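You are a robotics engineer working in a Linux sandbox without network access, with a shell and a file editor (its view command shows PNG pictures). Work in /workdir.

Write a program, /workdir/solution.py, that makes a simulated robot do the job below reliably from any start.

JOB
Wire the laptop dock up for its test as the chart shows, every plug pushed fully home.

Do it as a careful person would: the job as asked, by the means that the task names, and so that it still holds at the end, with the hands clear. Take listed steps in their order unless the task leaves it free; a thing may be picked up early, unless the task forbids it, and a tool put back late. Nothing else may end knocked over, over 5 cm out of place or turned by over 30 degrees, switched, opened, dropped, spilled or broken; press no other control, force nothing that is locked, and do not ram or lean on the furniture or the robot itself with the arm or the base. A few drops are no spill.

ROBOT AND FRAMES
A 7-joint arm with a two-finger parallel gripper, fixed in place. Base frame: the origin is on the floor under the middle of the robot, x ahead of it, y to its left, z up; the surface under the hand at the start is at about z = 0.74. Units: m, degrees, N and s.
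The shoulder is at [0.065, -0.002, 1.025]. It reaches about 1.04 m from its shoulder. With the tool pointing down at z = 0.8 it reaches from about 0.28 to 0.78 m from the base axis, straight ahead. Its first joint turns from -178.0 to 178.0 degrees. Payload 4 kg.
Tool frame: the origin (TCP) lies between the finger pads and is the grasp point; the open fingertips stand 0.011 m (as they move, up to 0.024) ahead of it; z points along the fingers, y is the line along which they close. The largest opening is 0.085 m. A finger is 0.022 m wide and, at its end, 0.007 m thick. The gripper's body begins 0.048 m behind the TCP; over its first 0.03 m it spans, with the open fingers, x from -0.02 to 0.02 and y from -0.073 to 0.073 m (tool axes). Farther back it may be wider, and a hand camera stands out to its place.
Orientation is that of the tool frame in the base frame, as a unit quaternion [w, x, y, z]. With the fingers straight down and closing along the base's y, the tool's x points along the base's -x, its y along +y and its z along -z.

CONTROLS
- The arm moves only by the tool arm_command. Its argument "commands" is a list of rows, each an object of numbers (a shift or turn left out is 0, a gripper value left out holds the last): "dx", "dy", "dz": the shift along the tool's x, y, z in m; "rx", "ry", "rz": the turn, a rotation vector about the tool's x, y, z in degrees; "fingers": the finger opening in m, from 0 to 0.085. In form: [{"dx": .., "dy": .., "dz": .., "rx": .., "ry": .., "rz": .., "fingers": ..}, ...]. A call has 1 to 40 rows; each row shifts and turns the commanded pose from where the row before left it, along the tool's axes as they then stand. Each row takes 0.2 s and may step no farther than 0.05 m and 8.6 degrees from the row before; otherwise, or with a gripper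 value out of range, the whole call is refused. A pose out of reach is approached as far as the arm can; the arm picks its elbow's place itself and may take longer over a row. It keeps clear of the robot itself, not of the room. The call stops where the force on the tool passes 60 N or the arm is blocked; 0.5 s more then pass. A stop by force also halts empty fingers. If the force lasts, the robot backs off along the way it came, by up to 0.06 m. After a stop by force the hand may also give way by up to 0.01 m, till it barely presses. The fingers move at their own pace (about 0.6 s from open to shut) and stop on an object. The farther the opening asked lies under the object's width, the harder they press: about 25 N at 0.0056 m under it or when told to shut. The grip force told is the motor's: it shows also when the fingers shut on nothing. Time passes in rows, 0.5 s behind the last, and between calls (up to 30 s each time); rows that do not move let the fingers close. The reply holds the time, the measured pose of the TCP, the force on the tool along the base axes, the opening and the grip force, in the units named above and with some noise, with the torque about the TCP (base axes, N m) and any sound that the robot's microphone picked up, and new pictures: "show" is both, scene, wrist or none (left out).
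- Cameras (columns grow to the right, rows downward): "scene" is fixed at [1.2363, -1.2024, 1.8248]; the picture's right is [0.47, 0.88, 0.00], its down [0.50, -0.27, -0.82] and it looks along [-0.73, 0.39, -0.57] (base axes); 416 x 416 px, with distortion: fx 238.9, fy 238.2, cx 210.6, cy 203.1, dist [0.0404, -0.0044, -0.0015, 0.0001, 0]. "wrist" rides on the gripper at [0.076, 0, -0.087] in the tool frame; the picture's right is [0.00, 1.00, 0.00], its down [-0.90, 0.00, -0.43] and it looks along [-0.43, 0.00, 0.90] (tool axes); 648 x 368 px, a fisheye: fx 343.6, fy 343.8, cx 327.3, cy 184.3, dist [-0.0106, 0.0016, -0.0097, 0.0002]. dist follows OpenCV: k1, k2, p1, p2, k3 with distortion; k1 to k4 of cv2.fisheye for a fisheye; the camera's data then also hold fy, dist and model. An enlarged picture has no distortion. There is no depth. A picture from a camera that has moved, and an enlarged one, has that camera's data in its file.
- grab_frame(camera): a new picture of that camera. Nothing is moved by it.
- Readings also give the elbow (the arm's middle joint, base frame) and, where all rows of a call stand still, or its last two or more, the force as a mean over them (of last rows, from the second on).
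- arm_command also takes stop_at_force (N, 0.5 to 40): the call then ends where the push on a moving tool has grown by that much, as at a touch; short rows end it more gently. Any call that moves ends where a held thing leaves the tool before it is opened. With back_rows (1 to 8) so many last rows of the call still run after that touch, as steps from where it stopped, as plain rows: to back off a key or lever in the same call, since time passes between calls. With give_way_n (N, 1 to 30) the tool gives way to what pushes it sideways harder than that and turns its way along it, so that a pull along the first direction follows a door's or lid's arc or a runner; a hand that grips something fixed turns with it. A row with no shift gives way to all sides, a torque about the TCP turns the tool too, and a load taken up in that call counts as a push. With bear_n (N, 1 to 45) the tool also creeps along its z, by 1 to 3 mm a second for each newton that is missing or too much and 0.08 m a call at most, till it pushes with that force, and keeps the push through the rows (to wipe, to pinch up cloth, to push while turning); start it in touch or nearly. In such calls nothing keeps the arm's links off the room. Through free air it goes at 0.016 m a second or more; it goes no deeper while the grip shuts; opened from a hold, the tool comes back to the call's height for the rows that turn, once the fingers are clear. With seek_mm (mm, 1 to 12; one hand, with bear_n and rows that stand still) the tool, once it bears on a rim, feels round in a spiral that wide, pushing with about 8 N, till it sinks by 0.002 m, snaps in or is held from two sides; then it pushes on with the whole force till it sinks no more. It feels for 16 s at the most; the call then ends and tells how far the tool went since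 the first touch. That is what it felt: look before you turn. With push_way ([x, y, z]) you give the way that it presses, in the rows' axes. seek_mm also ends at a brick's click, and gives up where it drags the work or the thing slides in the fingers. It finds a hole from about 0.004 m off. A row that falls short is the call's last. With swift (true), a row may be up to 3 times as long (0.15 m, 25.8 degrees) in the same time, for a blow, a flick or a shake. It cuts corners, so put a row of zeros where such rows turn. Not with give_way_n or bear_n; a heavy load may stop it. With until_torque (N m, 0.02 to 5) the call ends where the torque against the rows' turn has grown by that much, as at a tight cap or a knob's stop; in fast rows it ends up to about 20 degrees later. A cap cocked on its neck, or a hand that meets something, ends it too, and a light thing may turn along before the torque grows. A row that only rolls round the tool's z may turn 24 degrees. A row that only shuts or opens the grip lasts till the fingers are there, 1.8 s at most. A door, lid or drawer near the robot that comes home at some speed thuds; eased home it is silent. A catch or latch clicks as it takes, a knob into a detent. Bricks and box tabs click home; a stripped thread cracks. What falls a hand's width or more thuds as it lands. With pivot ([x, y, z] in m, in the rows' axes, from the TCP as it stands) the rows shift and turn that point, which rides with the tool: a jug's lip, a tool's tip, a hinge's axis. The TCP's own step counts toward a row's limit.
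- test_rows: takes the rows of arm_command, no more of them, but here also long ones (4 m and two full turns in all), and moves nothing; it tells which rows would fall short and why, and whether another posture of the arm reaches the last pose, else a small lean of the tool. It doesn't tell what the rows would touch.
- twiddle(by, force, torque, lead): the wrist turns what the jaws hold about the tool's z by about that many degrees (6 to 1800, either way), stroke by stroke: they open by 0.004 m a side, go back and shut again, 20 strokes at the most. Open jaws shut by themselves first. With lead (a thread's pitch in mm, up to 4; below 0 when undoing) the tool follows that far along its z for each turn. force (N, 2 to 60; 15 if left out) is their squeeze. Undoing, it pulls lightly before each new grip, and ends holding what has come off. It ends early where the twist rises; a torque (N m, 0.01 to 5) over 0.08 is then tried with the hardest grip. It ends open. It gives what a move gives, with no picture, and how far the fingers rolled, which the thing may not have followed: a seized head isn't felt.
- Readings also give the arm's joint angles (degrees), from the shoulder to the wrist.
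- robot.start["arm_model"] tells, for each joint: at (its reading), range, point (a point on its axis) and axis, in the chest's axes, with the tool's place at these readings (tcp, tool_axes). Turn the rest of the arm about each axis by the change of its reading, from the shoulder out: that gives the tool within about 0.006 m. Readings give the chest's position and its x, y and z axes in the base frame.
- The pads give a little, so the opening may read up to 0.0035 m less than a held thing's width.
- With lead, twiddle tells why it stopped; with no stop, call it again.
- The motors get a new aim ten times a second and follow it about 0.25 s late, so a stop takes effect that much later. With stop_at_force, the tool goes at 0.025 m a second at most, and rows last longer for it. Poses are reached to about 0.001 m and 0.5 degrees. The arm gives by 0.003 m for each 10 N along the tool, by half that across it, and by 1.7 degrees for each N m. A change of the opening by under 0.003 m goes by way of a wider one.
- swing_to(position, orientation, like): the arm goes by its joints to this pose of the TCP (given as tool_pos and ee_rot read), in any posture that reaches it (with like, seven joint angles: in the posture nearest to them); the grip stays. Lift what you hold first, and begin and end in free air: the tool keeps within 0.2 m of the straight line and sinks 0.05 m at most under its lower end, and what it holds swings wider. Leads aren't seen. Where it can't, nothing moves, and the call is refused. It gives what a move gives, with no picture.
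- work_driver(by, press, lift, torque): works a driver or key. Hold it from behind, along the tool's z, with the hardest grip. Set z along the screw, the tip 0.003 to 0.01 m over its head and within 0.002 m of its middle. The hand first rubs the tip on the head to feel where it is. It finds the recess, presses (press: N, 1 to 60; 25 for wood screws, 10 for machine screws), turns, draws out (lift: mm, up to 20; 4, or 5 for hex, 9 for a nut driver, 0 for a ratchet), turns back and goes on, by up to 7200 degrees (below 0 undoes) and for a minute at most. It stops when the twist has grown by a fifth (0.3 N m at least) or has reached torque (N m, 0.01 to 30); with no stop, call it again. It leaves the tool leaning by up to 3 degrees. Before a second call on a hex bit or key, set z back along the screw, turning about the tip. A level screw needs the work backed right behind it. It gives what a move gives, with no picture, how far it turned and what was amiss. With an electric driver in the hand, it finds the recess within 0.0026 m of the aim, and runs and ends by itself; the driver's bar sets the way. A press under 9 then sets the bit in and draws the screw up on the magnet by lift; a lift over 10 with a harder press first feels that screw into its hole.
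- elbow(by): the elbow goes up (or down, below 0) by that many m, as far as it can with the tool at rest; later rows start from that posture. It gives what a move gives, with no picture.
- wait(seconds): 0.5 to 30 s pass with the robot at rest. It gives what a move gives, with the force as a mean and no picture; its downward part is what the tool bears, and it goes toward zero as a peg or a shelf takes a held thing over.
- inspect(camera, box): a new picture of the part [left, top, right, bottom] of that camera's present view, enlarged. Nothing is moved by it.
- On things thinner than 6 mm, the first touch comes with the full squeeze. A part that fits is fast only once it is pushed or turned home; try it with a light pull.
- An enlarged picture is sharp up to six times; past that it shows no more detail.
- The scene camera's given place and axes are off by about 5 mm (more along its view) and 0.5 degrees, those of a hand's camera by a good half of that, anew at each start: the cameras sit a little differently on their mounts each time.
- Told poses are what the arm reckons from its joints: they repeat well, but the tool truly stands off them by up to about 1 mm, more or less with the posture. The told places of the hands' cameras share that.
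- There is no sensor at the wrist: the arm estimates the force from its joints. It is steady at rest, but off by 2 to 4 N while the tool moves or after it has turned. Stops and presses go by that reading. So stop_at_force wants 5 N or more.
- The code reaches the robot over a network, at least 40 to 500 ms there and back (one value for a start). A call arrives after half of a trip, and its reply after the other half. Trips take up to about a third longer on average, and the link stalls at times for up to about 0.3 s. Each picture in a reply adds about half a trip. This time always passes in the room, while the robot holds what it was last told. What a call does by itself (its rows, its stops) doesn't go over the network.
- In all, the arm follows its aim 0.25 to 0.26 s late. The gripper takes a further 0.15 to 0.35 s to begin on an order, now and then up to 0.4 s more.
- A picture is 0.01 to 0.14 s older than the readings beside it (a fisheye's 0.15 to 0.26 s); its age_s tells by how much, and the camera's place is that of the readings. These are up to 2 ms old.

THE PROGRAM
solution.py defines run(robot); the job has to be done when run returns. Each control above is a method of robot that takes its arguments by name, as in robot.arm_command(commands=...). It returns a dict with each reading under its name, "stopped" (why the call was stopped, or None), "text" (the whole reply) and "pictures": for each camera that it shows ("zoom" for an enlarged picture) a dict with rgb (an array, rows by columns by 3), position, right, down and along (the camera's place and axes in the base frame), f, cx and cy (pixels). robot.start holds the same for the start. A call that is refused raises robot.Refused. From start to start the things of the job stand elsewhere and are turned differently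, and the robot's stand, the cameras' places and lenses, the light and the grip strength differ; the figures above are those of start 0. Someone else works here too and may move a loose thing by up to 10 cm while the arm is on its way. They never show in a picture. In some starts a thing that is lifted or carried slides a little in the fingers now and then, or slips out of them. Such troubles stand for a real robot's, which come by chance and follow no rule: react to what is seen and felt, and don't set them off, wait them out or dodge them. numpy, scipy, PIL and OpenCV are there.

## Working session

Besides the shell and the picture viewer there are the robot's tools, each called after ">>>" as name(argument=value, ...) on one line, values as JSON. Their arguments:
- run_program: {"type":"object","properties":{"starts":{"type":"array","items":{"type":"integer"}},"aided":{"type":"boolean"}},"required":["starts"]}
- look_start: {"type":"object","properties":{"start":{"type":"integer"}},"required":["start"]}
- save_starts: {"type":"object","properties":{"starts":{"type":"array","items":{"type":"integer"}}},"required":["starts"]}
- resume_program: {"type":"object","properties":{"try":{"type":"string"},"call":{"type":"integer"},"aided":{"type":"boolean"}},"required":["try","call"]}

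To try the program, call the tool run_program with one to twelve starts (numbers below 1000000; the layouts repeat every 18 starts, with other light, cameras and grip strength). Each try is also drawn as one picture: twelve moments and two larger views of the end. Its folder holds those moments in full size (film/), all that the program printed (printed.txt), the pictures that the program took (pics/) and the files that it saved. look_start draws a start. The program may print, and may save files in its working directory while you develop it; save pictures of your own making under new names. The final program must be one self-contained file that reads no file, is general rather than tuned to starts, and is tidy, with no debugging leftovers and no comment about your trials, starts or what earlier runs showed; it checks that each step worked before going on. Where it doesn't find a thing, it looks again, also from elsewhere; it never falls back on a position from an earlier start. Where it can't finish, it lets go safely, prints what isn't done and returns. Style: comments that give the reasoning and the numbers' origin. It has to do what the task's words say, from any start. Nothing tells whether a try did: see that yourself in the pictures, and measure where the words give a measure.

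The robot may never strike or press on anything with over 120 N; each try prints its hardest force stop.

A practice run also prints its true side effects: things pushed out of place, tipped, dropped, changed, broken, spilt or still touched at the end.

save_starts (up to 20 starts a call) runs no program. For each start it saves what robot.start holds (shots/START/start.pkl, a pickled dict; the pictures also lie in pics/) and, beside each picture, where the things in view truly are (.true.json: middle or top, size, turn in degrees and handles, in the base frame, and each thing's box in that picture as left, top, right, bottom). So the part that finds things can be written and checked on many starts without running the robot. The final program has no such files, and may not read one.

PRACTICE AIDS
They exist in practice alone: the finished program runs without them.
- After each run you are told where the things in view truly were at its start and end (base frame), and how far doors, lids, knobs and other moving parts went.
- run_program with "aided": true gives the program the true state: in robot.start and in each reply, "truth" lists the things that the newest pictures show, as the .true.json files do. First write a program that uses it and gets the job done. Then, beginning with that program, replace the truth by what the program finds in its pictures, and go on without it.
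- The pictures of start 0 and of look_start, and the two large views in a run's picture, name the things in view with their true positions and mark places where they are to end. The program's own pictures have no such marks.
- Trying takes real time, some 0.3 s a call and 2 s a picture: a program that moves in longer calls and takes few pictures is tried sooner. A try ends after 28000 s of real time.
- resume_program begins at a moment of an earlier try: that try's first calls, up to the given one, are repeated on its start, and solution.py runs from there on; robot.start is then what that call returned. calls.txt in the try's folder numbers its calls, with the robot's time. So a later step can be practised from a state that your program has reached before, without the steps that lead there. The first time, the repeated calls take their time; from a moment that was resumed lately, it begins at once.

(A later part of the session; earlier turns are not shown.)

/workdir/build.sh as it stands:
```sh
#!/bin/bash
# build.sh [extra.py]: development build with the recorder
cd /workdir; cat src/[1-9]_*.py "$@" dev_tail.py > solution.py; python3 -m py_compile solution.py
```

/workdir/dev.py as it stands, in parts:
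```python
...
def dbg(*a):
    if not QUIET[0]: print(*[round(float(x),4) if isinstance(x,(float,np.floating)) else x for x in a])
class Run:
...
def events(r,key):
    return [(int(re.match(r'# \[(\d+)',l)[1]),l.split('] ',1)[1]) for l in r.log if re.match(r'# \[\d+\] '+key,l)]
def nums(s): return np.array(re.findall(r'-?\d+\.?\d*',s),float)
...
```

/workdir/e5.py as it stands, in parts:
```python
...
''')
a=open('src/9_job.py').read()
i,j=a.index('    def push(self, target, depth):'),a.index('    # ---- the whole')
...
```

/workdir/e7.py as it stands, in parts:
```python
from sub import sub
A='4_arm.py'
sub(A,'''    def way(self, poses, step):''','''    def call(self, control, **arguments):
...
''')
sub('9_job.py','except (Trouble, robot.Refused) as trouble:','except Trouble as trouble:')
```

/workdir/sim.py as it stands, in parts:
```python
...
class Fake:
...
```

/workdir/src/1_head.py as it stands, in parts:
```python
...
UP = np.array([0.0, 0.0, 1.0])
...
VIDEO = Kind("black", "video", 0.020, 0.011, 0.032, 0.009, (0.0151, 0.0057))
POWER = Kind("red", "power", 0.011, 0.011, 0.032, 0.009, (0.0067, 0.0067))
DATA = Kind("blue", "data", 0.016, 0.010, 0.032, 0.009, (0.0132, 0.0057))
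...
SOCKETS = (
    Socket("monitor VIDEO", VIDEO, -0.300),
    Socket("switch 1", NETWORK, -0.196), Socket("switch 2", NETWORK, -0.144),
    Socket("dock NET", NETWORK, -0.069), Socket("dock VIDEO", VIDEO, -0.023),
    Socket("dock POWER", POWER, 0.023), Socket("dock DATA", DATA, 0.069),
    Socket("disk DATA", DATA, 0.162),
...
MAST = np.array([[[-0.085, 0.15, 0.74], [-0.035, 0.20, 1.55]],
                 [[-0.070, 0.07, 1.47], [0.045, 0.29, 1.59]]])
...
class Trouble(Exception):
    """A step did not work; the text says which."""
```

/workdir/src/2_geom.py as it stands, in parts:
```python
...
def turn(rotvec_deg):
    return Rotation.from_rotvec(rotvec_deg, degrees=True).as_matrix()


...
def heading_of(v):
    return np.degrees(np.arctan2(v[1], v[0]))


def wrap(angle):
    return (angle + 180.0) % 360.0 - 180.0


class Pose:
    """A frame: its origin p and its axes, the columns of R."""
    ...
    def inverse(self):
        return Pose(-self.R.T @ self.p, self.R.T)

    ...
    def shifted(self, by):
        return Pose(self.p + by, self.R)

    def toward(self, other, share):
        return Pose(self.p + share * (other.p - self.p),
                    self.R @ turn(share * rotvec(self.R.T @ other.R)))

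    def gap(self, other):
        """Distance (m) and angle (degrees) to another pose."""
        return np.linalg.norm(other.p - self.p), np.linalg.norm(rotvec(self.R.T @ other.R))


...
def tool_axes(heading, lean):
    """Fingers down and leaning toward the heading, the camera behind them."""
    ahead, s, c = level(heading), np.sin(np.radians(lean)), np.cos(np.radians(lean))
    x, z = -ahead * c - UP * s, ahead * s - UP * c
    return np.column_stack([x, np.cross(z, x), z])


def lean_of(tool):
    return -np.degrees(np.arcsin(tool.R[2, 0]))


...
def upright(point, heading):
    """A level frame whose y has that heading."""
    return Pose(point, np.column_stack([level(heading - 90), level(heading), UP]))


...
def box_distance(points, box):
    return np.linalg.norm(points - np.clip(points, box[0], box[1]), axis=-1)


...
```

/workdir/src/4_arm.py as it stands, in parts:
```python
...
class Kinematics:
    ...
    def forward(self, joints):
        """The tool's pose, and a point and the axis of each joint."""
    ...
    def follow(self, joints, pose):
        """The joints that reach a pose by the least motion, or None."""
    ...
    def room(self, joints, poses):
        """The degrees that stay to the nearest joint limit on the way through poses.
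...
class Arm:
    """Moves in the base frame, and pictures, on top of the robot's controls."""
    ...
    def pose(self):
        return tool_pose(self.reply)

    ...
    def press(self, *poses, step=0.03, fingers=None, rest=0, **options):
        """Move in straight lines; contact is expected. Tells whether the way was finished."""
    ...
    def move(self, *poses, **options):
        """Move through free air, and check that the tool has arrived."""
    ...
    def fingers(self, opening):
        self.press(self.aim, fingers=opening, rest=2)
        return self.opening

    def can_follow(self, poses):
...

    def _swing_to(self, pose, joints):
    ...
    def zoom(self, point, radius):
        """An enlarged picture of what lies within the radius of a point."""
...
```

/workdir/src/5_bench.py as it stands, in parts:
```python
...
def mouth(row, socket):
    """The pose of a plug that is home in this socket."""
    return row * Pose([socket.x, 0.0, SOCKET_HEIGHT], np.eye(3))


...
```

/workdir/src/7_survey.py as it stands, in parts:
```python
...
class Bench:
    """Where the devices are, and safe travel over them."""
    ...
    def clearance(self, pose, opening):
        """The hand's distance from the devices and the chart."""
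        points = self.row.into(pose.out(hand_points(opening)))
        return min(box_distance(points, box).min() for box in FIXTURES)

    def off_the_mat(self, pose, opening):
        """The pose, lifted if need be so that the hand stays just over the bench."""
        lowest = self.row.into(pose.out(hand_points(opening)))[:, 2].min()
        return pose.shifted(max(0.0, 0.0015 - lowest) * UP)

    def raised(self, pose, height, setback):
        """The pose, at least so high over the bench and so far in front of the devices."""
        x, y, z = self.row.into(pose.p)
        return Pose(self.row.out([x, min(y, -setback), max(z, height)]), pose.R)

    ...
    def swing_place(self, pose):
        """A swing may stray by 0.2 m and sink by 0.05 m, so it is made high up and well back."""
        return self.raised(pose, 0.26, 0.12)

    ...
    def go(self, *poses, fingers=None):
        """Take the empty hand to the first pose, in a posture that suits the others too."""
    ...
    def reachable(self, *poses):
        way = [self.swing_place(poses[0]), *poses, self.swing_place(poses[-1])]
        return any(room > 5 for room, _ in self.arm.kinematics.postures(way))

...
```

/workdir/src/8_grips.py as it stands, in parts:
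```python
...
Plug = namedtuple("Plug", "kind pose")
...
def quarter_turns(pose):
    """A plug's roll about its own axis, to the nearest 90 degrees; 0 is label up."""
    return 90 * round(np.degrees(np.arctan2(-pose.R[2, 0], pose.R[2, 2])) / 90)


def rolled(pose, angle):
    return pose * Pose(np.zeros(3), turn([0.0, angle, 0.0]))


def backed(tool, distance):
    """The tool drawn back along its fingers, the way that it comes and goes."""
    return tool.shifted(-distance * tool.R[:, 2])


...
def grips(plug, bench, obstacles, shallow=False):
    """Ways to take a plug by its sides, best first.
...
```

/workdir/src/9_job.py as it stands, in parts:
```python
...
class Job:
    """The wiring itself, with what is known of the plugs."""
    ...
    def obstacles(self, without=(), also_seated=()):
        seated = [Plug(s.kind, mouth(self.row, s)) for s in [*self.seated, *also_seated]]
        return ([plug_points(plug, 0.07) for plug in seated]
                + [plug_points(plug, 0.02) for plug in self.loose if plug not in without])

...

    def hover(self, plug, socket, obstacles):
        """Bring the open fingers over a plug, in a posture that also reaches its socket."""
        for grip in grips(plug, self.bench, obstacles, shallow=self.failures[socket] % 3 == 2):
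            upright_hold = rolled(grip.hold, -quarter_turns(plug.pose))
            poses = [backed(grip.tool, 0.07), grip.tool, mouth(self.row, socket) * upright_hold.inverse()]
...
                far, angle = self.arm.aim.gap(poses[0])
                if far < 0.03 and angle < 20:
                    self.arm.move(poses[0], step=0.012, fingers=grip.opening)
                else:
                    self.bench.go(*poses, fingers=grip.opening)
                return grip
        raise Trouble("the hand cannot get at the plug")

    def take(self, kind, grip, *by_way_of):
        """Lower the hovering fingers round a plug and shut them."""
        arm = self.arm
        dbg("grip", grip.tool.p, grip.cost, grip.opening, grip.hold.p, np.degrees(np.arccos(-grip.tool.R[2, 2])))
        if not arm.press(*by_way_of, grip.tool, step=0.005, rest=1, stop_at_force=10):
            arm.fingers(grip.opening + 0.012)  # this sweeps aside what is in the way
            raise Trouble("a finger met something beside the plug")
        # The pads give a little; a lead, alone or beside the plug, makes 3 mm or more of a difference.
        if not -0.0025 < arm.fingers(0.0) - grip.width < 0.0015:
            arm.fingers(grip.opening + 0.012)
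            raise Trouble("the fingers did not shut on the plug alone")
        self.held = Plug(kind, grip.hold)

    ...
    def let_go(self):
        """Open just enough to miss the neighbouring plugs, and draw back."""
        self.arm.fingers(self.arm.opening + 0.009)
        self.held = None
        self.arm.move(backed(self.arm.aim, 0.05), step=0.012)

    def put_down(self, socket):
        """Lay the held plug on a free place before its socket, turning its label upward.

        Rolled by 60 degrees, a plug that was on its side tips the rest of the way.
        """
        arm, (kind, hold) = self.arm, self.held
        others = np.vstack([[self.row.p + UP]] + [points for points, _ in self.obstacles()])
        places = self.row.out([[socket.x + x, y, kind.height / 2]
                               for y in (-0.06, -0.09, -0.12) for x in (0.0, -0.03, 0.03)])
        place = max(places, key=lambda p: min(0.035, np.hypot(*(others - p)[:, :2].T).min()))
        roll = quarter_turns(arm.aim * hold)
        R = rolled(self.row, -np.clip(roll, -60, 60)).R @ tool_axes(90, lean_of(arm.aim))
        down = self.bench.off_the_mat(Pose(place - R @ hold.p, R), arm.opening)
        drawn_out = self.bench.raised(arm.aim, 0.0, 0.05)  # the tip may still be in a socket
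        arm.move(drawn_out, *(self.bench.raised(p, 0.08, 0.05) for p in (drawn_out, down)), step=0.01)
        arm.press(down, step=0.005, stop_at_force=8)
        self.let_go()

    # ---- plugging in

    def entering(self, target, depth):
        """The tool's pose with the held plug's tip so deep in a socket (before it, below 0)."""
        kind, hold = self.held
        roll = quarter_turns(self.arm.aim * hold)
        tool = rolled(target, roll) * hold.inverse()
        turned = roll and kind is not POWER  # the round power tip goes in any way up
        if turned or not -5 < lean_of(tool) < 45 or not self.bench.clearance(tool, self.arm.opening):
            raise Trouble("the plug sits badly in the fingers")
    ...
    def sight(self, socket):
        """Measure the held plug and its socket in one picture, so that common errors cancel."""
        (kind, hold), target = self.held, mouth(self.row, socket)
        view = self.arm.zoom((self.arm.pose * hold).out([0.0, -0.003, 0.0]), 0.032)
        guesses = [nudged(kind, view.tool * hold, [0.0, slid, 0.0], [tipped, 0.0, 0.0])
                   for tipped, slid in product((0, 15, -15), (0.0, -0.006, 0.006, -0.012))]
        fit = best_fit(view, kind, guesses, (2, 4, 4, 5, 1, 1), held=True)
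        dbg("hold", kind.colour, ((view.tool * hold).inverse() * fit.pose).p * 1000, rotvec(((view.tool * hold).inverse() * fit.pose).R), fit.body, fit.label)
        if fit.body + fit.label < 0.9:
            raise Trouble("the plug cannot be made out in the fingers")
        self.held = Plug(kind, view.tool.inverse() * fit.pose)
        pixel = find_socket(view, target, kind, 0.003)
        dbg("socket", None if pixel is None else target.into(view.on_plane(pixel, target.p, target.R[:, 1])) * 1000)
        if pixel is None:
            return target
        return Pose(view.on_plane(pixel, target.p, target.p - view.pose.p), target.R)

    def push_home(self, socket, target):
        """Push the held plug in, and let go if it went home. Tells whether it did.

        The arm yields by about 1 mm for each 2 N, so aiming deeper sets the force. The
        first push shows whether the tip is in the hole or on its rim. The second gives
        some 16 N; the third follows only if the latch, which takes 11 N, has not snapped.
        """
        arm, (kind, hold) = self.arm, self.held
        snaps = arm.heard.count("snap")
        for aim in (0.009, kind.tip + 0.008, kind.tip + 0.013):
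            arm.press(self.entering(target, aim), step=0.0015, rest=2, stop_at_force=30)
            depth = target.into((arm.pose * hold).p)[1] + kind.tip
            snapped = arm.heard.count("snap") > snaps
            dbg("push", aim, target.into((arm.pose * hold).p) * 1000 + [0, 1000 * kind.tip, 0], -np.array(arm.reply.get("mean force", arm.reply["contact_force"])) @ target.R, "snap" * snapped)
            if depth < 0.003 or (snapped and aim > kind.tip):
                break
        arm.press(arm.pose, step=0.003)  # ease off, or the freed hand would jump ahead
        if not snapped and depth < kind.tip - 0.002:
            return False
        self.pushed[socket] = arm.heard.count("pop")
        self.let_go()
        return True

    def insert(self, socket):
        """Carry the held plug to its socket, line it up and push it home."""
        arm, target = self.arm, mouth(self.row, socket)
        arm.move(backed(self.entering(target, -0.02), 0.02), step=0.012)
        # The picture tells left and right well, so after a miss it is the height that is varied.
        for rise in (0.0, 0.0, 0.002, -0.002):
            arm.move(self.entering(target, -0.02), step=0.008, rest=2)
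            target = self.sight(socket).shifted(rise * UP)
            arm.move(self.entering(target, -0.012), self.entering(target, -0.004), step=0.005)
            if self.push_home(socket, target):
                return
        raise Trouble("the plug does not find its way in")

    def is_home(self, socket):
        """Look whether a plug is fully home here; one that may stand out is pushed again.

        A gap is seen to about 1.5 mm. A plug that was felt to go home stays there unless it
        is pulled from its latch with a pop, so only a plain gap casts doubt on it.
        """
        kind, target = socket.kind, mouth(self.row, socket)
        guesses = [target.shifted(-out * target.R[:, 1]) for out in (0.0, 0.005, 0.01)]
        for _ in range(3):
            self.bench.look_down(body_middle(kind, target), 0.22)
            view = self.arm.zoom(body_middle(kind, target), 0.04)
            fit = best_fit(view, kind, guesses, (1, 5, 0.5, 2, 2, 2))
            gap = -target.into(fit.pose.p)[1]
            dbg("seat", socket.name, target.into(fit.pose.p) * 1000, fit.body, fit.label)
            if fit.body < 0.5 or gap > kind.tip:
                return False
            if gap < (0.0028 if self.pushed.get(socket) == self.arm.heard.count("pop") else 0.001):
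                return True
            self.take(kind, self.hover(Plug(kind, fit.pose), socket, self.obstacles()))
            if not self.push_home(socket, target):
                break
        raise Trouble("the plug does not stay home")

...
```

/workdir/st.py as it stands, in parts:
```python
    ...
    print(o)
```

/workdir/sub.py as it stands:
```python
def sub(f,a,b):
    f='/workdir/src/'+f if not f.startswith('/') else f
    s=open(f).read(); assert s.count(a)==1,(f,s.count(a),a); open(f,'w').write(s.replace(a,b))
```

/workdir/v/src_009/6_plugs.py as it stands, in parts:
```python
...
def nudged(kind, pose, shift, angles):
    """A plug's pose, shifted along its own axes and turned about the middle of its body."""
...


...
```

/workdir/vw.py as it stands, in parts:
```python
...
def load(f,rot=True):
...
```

```bash
cd /workdir && cat > t17.py <<'EOF'
from sim import *
def why(K,j,poses):
    w=(99,'')
    for i,p in enumerate(poses):
        j=K.follow(j,p)
        if j is None: return (-90,f'reach{i}')
        pts=K.forward(j)[1]; L=np.linspace(pts[1:-1],pts[2:],6)
        c=[((box_distance(L,b).min()-0.07)/0.004,n) for b,n in zip(MAST,('tube','head'))]+[((pts[3,2]-K.shoulder[2])/0.004,'rise')]+[(min(j[k]-K.range[k,0],K.range[k,1]-j[k]),f'j{k+1}') for k in range(7)]
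        m=min(c); w=min(w,(round(m[0]),m[1]+f'@{i}'))
    return w
for d,s,y,h in (('009_start1',5,-0.17,0),('009_start12',2,-0.17,0),('009_start12',2,-0.04,60),('008_start0',2,-0.04,60),('008_start0',9,-0.04,60),('009_start8',0,-0.04,60)):
    r=Run('runs/'+d); arm=Arm(Fake(r.start)); b=Bench(arm); b.row=r.row; s=SOCKETS[s]; K=arm.kinematics
    p=Plug(s.kind,upright(r.row.out([s.x,y,0.005]),b.heading+h)); g=grips(p,b,[])[0]
    poses=[backed(g.tool,0.07),g.tool,mouth(r.row,s)*g.hold.inverse()]; poses=[b.swing_place(poses[0]),*poses,b.swing_place(poses[-1])]
    bearing=heading_of(poses[0].p-K.shoulder); roll=180+heading_of(-poses[0].R[:,0])-bearing; o=[]
    for out in (-1.4,-1.2,-1,-0.7,-0.4,0,0.4,0.7,1,1.2,1.4):
        j=K.follow([bearing + 45 * out, 20 + 28 * out ** 2, 80 * out, 90, -55 * out, 80,wrap(roll + 45 * out)],poses[0])
        o.append(f'{out}:{why(K,wrap(j),poses)}'.replace("'",'').replace(' ','') if j is not None else None)
    print(d,s.x,y,h,*o)
    print('   other grips',[(round(lean_of(g.tool)),b.reachable(backed(g.tool,0.07),g.tool,mouth(r.row,s)*g.hold.inverse()),b.reachable(backed(g.tool,0.07),g.tool)) for g in grips(p,b,[]) if abs(g.hold.inverse().out([0,0,0.024])[1]+0.0165)<0.003])
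EOF
python3 t17.py
```

```text
009_start1 0.023 -0.17 0 -1.4:(2,j4@2) -1.2:(2,j4@2) -1:(2,j4@2) -0.7:(0,j4@2) -0.4:(-48,j7@2) 0:(-4,j7@0) 0.4:(-46,j7@2) 0.7:(-166,j7@4) 1:(-18,tube@0) 1.2:(-18,tube@0) 1.4:(-11,tube@0)
   other grips [(12, False, False), (20, False, False), (28, False, False), (4, True, True), (-10, True, True)]
009_start12 -0.144 -0.17 0 -1.4:(2,j4@2) -1.2:(2,j4@2) -1:(2,j4@2) -0.7:(-10,head@4) -0.4:(-56,j7@2) 0:(0,j7@4) 0.4:(-37,j7@2) 0.7:(-63,j7@2) 1:(-18,tube@0) 1.2:(-18,tube@0) 1.4:(-14,tube@0)
   other grips [(12, False, False), (20, False, False), (28, False, False), (4, True, True), (-10, True, True)]
009_start12 -0.144 -0.04 60 -1.4:(-84,j7@3) -1.2:(-86,j7@3) -1:(-86,j7@3) -0.7:(-17,j7@3) -0.4:(-12,j7@4) 0:(-18,j7@4) 0.4:(-7,head@4) 0.7:(-7,head@4) 1:(-18,tube@4) 1.2:(-18,tube@4) 1.4:(-14,tube@4)
   other grips [(12, False, True), (20, False, True), (28, True, True), (4, False, True), (-10, False, True)]
008_start0 -0.144 -0.04 60 -1.4:(-67,j7@3) -1.2:(-68,j7@3) -1:(-63,j7@3) -0.7:(-25,j7@3) -0.4:(-9,head@4) 0:(-8,head@4) 0.4:(-13,tube@4) 0.7:(-18,tube@3) 1:(-18,tube@3) 1.2:(-18,tube@3) 1.4:(-18,tube@3)
   other grips [(12, False, True), (20, False, True), (28, False, True), (4, False, True), (-10, False, True)]
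008_start0 0.316 -0.04 60 None None None None None None None None None None None
   other grips [(20, False, False), (28, False, False), (12, False, False), (4, False, False), (-10, False, True)]
009_start8 -0.3 -0.04 60 -1.4:(-78,j7@4) -1.2:(-76,j7@3) -1:(-72,j7@3) -0.7:(-51,j7@3) -0.4:(-27,j7@4) 0:(-9,j7@4) 0.4:(-7,tube@4) 0.7:(-11,tube@4) 1:(-12,tube@4) 1.2:(-11,tube@4) 1.4:(-11,tube@4)
   other grips [(12, False, True), (20, False, True), (28, False, True), (4, False, True), (-10, False, True)]
```

```bash
cd /workdir && cat > e8.py <<'EOF'
from sub import sub
a=open('src/9_job.py').read()
i,j=a.index('    def hover('),a.index('    def take(')
a=a[:i]+'''    def hover(self, plug, socket, obstacles):
        """Bring the open fingers over a plug, in a posture that also reaches its socket.

        A plug that lies turned far round can only be brought part of the way in one grip.
        """
        choices = grips(plug, self.bench, obstacles, shallow=self.failures[socket] % 3 == 2)
        for share, grip in product((1.0, 0.6, 0.3), choices):
            upright_hold = rolled(grip.hold, -quarter_turns(plug.pose))
            goal = grip.tool.toward(mouth(self.row, socket) * upright_hold.inverse(), share)
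            poses = [backed(grip.tool, 0.07), grip.tool, grip.tool.toward(goal, 0.5), goal]
            if grip.cost < 20 and self.bench.reachable(*poses):
                far, angle = self.arm.aim.gap(poses[0])
                if far < 0.03 and angle < 20 and self.arm.can_follow(poses, 2):
                    self.arm.move(poses[0], step=0.012, fingers=grip.opening)
                else:
                    self.bench.go(*poses, fingers=grip.opening)
                return grip
        raise Trouble("the hand cannot get at the plug")

'''+a[j:]
i,j=a.index('    def put_down('),a.index('    # ---- plugging in')
a=a[:i]+'''    def put_down(self, socket):
        """Lay the held plug on a free place before its socket, as straight as the arm can.

        A plug that was on its side is rolled back by 55 degrees, and tips the rest of the way.
        """
        arm, bench, (kind, hold) = self.arm, self.bench, self.held
        others = np.vstack([[self.row.p + UP]] + [points for points, _ in self.obstacles()])
        places = self.row.out([[socket.x + x, y, kind.height / 2]
                               for y in (-0.06, -0.09, -0.12) for x in (0.0, -0.03, 0.03)])
        place = max(places, key=lambda p: min(0.035, np.hypot(*(others - p)[:, :2].T).min()))
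        skew = wrap(heading_of((arm.aim * hold).R[:, 1]) - bench.heading)
        roll = np.clip(quarter_turns(arm.aim * hold), -55, 55)
        drawn_out = bench.raised(arm.aim, 0.0, 0.05)  # the tip may still be in a socket
        for unroll, left in product((roll, 0), (0.0, 0.2, 0.4, 0.7, 1.0)):
            frame = rolled(upright(place, bench.heading + left * skew), -unroll)
            R = frame.R @ tool_axes(90, lean_of(arm.aim))
            down = bench.off_the_mat(Pose(place - R @ hold.p, R), arm.opening)
            way = [drawn_out, bench.raised(drawn_out, 0.08, 0.05), bench.raised(down, 0.08, 0.05)]
            if bench.clearance(down, arm.opening) > 0.005 and arm.can_follow([*way, down], 2):
                arm.move(*way, step=0.01)
                break
        else:
            down = bench.off_the_mat(arm.aim.shifted(-UP), arm.opening)
        arm.press(down, step=0.005, stop_at_force=8)
        self.let_go()

'''+a[j:]
open('src/9_job.py','w').write(a)
sub('4_arm.py','''    def can_follow(self, poses):
        return self.kinematics.room(self.joints, self.way(poses, 0.1)) > 7
''','''    def can_follow(self, poses, room=7):
        return self.kinematics.room(self.joints, self.way(poses, 0.1)) > room
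''')
sub('9_job.py','''        arm.move(backed(self.entering(target, -0.02), 0.02), step=0.012)
''','''        above = backed(self.entering(target, -0.02), 0.02)
        if not arm.can_follow([above, self.entering(target, 0.02)], 0):
            raise Trouble("the plug needs a new grip to be turned farther")
        arm.move(above, step=0.012)
''')
sub('9_job.py','''        view = self.arm.zoom((self.arm.pose * hold).out([0.0, -0.003, 0.0]), 0.032)
''','''        if self.arm.opening < 0.006:
            raise Trouble("the plug has slipped out of the fingers")
        view = self.arm.zoom((self.arm.pose * hold).out([0.0, -0.003, 0.0]), 0.032)
''')
EOF
python3 e8.py; cat > mkfaults.py <<'EOF'
# python3 mkfaults.py plan.py  -> faults.py (development only)
import sys,glob,pickle
exec(open(sys.argv[1]).read())
K={tuple(pickle.load(open(sorted(glob.glob(f'runs/*_start{k}/c000.pkl'))[-1],'rb'))['tool_pos']):v for k,v in PLAN.items()}
open('faults.py','w').write('\n\n_PLANS = '+repr(K)+'''
_plan = {}
def _fault(socket, *names):
    L = _plan.get(socket.name, [])
    if L and L[0][0] in names:
        f = L.pop(0); dbg("FAULT", socket.name, f); print("[fault]", socket.name, f); return f
def _slip(arm):
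    arm.fingers(arm.opening + 0.008); arm.fingers(0.0)
_init, _pick, _sight, _take, _home, _choose = Job.__init__, Job.pick, Job.sight, Job.take, Job.is_home, Job.choose
def _i(self, arm, *a):
    _init(self, arm, *a); _plan.update(_PLANS.get(tuple(arm.robot.start["tool_pos"]), {}))
def _p(self, rough, socket):
    self._socket = socket; arm = self.arm
    f = _fault(socket, "moved")
    if f:
        self.loose.remove(rough); rough = Plug(rough.kind, rough.pose.shifted(self.row.R @ [f[1], f[2], 0])); self.loose.append(rough)
    _pick(self, rough, socket)
    f = _fault(socket, "lift", "throw")
    if f and f[0] == "throw":   # dx, dy, yaw, roll
        plug = arm.aim * self.held.pose
        for k in (1, 0.8, 0.6, 0.4, 0):
            new = rolled(Pose(plug.p + self.row.R @ [f[1], f[2], 0], turn([0, 0, k * f[3]]) @ plug.R), k * f[4]) * self.held.pose.inverse()
            if arm.can_follow([new], 3) and self.bench.clearance(new, 0.03) > 0.003: break
        dbg("throw share", k); back = arm.aim
        arm.move(new, step=0.012); arm.fingers(arm.opening + 0.02); arm.move(backed(arm.aim, 0.04)); arm.move(back, fingers=0.0, rest=3)
    elif f: _slip(arm)
def _s(self, socket):
    if _fault(socket, "front"): _slip(self.arm)
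    t = _sight(self, socket); f = _fault(socket, "miss")
    return t.shifted(t.R @ [f[1], 0, f[2]]) if f else t
def _t(self, kind, grip, *way):
    f = way and _fault(self._socket, "grip")   # along, up, pitch
    if f:
        plug = grip.tool * grip.hold; tool = self.bench.off_the_mat(nudged(kind, plug, [0, f[1], f[2]], [f[3], 0, 0]) * grip.hold.inverse(), grip.width)
        grip = grip._replace(tool=tool); way = [backed(tool, 0.07)]
    _take(self, kind, grip, *way)
def _h(self, socket):
    f = self.pushed.get(socket) is not None and _fault(socket, "pull")
    if f:
        t = mouth(self.row, socket); _take(self, socket.kind, self.hover(Plug(socket.kind, t), socket, self.obstacles()))
        pops = self.arm.heard.count("pop")
        for k in range(14):
            self.arm.press(self.arm.aim.shifted(-0.001 * t.R[:, 1]))
            if self.arm.heard.count("pop") > pops: break
        self.arm.press(self.entering(t, socket.kind.tip - f[1]), step=0.002); self.arm.press(self.arm.pose)
        self.let_go()
    return _home(self, socket)
def _c(self):
    L = _plan.get("order")
    if not L: return _choose(self)
    name = L.pop(0); s = next(s for s in SOCKETS if s.name == name)
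    return min((p for p in self.loose if p.kind is s.kind), key=lambda p: p.pose.gap(mouth(self.row, s))[0]), s
Job.__init__, Job.pick, Job.sight, Job.take, Job.is_home, Job.choose = _i, _p, _s, _t, _h, _c
''')
EOF
cat > plan1.py <<'EOF'
N,S2,DD,KD,DV,MV,DP,SP="dock NET","switch 2","dock DATA","disk DATA","dock VIDEO","monitor VIDEO","dock POWER","supply 19 V"
ALL=[N,S2,DD,KD,DV,MV,DP,SP]
PLAN={
 23:{s:[("front",)] for s in ALL},
 36:{s:[("lift",)] for s in ALL},
 22:{"order":[N,S2,DD,KD,DV,MV]},
 29:{"order":[DV,MV,DP,SP]},
 15:{N:[("miss",0,0.003)],S2:[("miss",0,-0.005)],DD:[("miss",0.004,0)],KD:[("miss",0,0.004)],DV:[("miss",0,-0.003)],MV:[("miss",0,0.008)],DP:[("miss",0.003,0)],SP:[("miss",0,0.006)]},
 16:{N:[("grip",-0.008,0,0)],S2:[("grip",0.007,0,0)],DD:[("grip",0,0.002,20)],KD:[("grip",0,0.002,-20)],DV:[("grip",-0.014,0.002,0)],MV:[("grip",0.010,0.003,-10)],DP:[("grip",-0.012,0.003,15)],SP:[("grip",0.006,0.004,-25)]},
 21:{N:[("pull",0.003)],DD:[("pull",0.002)],MV:[("pull",0.003)],DP:[("pull",0.005)],SP:[("pull",0.002)]},
 25:{N:[("throw",0,-0.04,0,60)],DD:[("throw",0,-0.03,0,-60)],DV:[("throw",0,0,0,65)],DP:[("throw",0,-0.08,0,65)],SP:[("throw",0,-0.04,0,-65)],MV:[("throw",0,-0.05,0,-65)]},
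 28:{DV:[("throw",-0.03,-0.03,-90,0)],MV:[("throw",0.03,0,-100,0)],DP:[("throw",0.03,0,80,0)],SP:[("throw",-0.03,0,110,0)]},
 30:{N:[("moved",0.03,0)],DD:[("moved",0,-0.08)],DV:[("moved",-0.09,0)],DP:[("moved",0.02,0.03)],S2:[("front",),("front",)],KD:[("front",),("lift",)]},
 32:{DP:[("front",),("front",)],DV:[("front",),("front",)],"order":[N,S2,DD,KD]},
 35:{N:[("throw",-0.03,-0.05,-50,0)],DD:[("throw",0.06,0,40,0)],DP:[("throw",0.09,-0.03,0,0)],DV:[("throw",-0.09,0.05,0,0)]},
}
EOF
python3 mkfaults.py plan1.py && ./build.sh faults.py && python3 st.py '010_start[12][^3]' 2>&1 | cut -c1-250; for s in 15 16 21 22 25 28 29 30 32 35; do python3 st.py 010_start$s; done | cut -c1-250; grep -h "leads" runs/010*/log.txt | grep -v " 0.0 0.0 " | cut -c1-200
```

```text
Traceback (most recent call last):
  File "/workdir/st.py", line 3, in <module>
    r=Run(d); o=d.split('_')[1]+': '
  File "/workdir/dev.py", line 12, in __init__
    l=[x for x in s.log if ' ROW ' in x][-1]; s.ncal=int(re.match(r'# \[(\d+)',l)[1])
      ~~~~~~~~~~~~~~~~~~~~~~~~~~~~~~~~~~^^^^
IndexError: list index out of range
start15: holds 8 minq 1.84  first 3.7..6.5 pushes 16 nosnap [] Fmax 20 seat 0.1..0.5 q 0.81 nosock 0 looks 14 swings 5 closeq 1.98 heard  TR []
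start16: holds 8 minq 1.62 [142 red y-4 z-2 p1] first 3.6..6.9 pushes 16 nosnap [] Fmax 18 seat -0.2..0.8 q 0.91 nosock 0 looks 14 swings 13 closeq 1.99 heard  TR []
start21: holds 8 minq 1.83  first 3.5..6.7 pushes 16 nosnap [] Fmax 19 seat 0.2..0.7 q 0.80 nosock 0 looks 12 swings 1 closeq 1.99 heard  TR []
start22: holds 8 minq 1.77  first 3.9..6.7 pushes 16 nosnap [] Fmax 19 seat 0.2..1.0 q 0.61 nosock 0 looks 15 swings 6 closeq 1.95 heard  TR []
start25: holds 8 minq 1.84  first 4.4..6.9 pushes 16 nosnap [] Fmax 21 seat 0.0..1.5 q 0.67 nosock 0 looks 12 swings 6 closeq 1.94 heard  TR []
start28: holds 8 minq 1.84  first 4.5..7.0 pushes 16 nosnap [] Fmax 19 seat 0.8..1.4 q 0.69 nosock 0 looks 14 swings 14 closeq 1.96 heard  TR []
start29: holds 8 minq 1.79  first 3.6..6.3 pushes 16 nosnap [] Fmax 19 seat -0.1..0.7 q 0.84 nosock 0 looks 12 swings 8 closeq 1.93 heard  TR []
start30: holds 8 minq 1.62  first 3.5..7.1 pushes 16 nosnap [] Fmax 18 seat 0.0..0.8 q 0.82 nosock 0 looks 14 swings 5 closeq 1.97 heard  TR []
start32: holds 8 minq 1.69  first 3.8..6.3 pushes 16 nosnap [] Fmax 22 seat 0.3..0.7 q 0.64 nosock 0 looks 16 swings 6 closeq 1.95 heard  TR []
start35: holds 8 minq 1.84  first 3.3..6.7 pushes 16 nosnap [] Fmax 19 seat 0.2..1.1 q 0.65 nosock 0 looks 12 swings 12 closeq 1.96 heard  TR []
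# [136] leads [-70. -68. -66. -64. -62. -60. -46. -44. -42. -40. -38. -36. -34. -32. -30. -28. -26. -24. -22. -20. -18.] 0.016 0.0 True
# [134] leads [-64. -62. -60. -58. -56. -40. -38. -36. -34. -32. -30. -28. -26. -24. -22. -20. -18. -16.] 0.02 0.0 True
# [176] leads [-6. -4. -2.  0.  6.  8. 10. 12. 14. 16. 18.] 0.0 -0.024 True
```

```bash
cd /workdir && cat > t18.py <<'EOF'
from dev import *
S={}
for d in sorted(glob.glob(f'runs/{sys.argv[1]}*')):
    try: r=Run(d)
    except IndexError: continue
    for n,l in events(r,'hold'):
        P=[(nums(x),'snap' in x) for m,x in events(r,'push') if n<m<n+5]
        if len(P)>1: S.setdefault(l.split()[1],[]).append(np.r_[P[0][0][[2,5]],P[0][1],P[1][0][[2,5]]])
    for n,l in events(r,'seat'):
        x=nums(l.split('[')[1])
        if x[3]<0.8: print(d[-7:],n,l)
for k,v in S.items(): print(k,np.min(v,0),np.median(v,0),np.max(v,0))
EOF
python3 t18.py 010
```

```text
start21 181 seat monitor VIDEO [-0.3493  0.5183  0.039 ] 0.7984 1.0
start22 195 seat monitor VIDEO [-0.1295  0.1816 -0.0094] 0.6129 1.0
start22 197 seat switch 2 [-0.3572  0.7958  0.059 ] 0.7333 1.0
start25 189 seat monitor VIDEO [-0.5896  0.0036  0.2659] 0.6694 1.0
start28 203 seat monitor VIDEO [-0.7099  0.8968  0.1687] 0.6855 1.0
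start32 197 seat monitor VIDEO [-0.3064  0.482   0.0361] 0.6452 0.9318
start32 199 seat switch 2 [-0.4603  0.679   0.1169] 0.6442 1.0
start35 197 seat monitor VIDEO [-0.2568  0.7067  0.0827] 0.6532 1.0
yellow [ 6.0058  3.5568  0.     11.8956 15.4921] [ 6.5444  5.5522  0.     12.5203 17.4621] [ 7.0992  6.9931  0.     13.1176 21.2624]
blue [ 3.6143  6.7741  0.      7.3461 13.6485] [ 4.2665 10.0338  0.      8.2242 17.8326] [ 5.846  11.9218  0.      9.6271 22.0055]
black [ 3.7656  5.1693  0.      7.6867 11.2069] [ 4.4761  9.956   0.      8.8021 16.8052] [ 6.2432 11.2716  0.     11.2045 18.9162]
red [ 3.3302  6.7248  0.      7.677  12.2333] [ 3.9983  9.4123  0.      8.2553 16.7441] [ 6.0982 10.9719  0.     11.146  21.5317]
```

```bash
cd /workdir && python3 - <<'EOF'
from sub import sub
J='9_job.py'
sub(J,'if depth < 0.003 or (snapped','if depth < 0.0025 or (snapped')
sub(J,'''            if fit.body < 0.5 or gap > kind.tip:
                return False
            if gap < (0.0028 if self.pushed.get(socket) == self.arm.heard.count("pop") else 0.001):
                return True
''','''            if fit.body + 0.4 * fit.label < 0.6 or not -0.004 < gap < kind.tip:
                return False
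            felt = self.pushed.get(socket) == self.arm.heard.count("pop")
            if (felt and gap < 0.0028) or (fit.body + fit.label > 1.5 and gap < 0.0005):
                return True
''')
EOF
./build.sh faults.py
```

```text
(no output)
```

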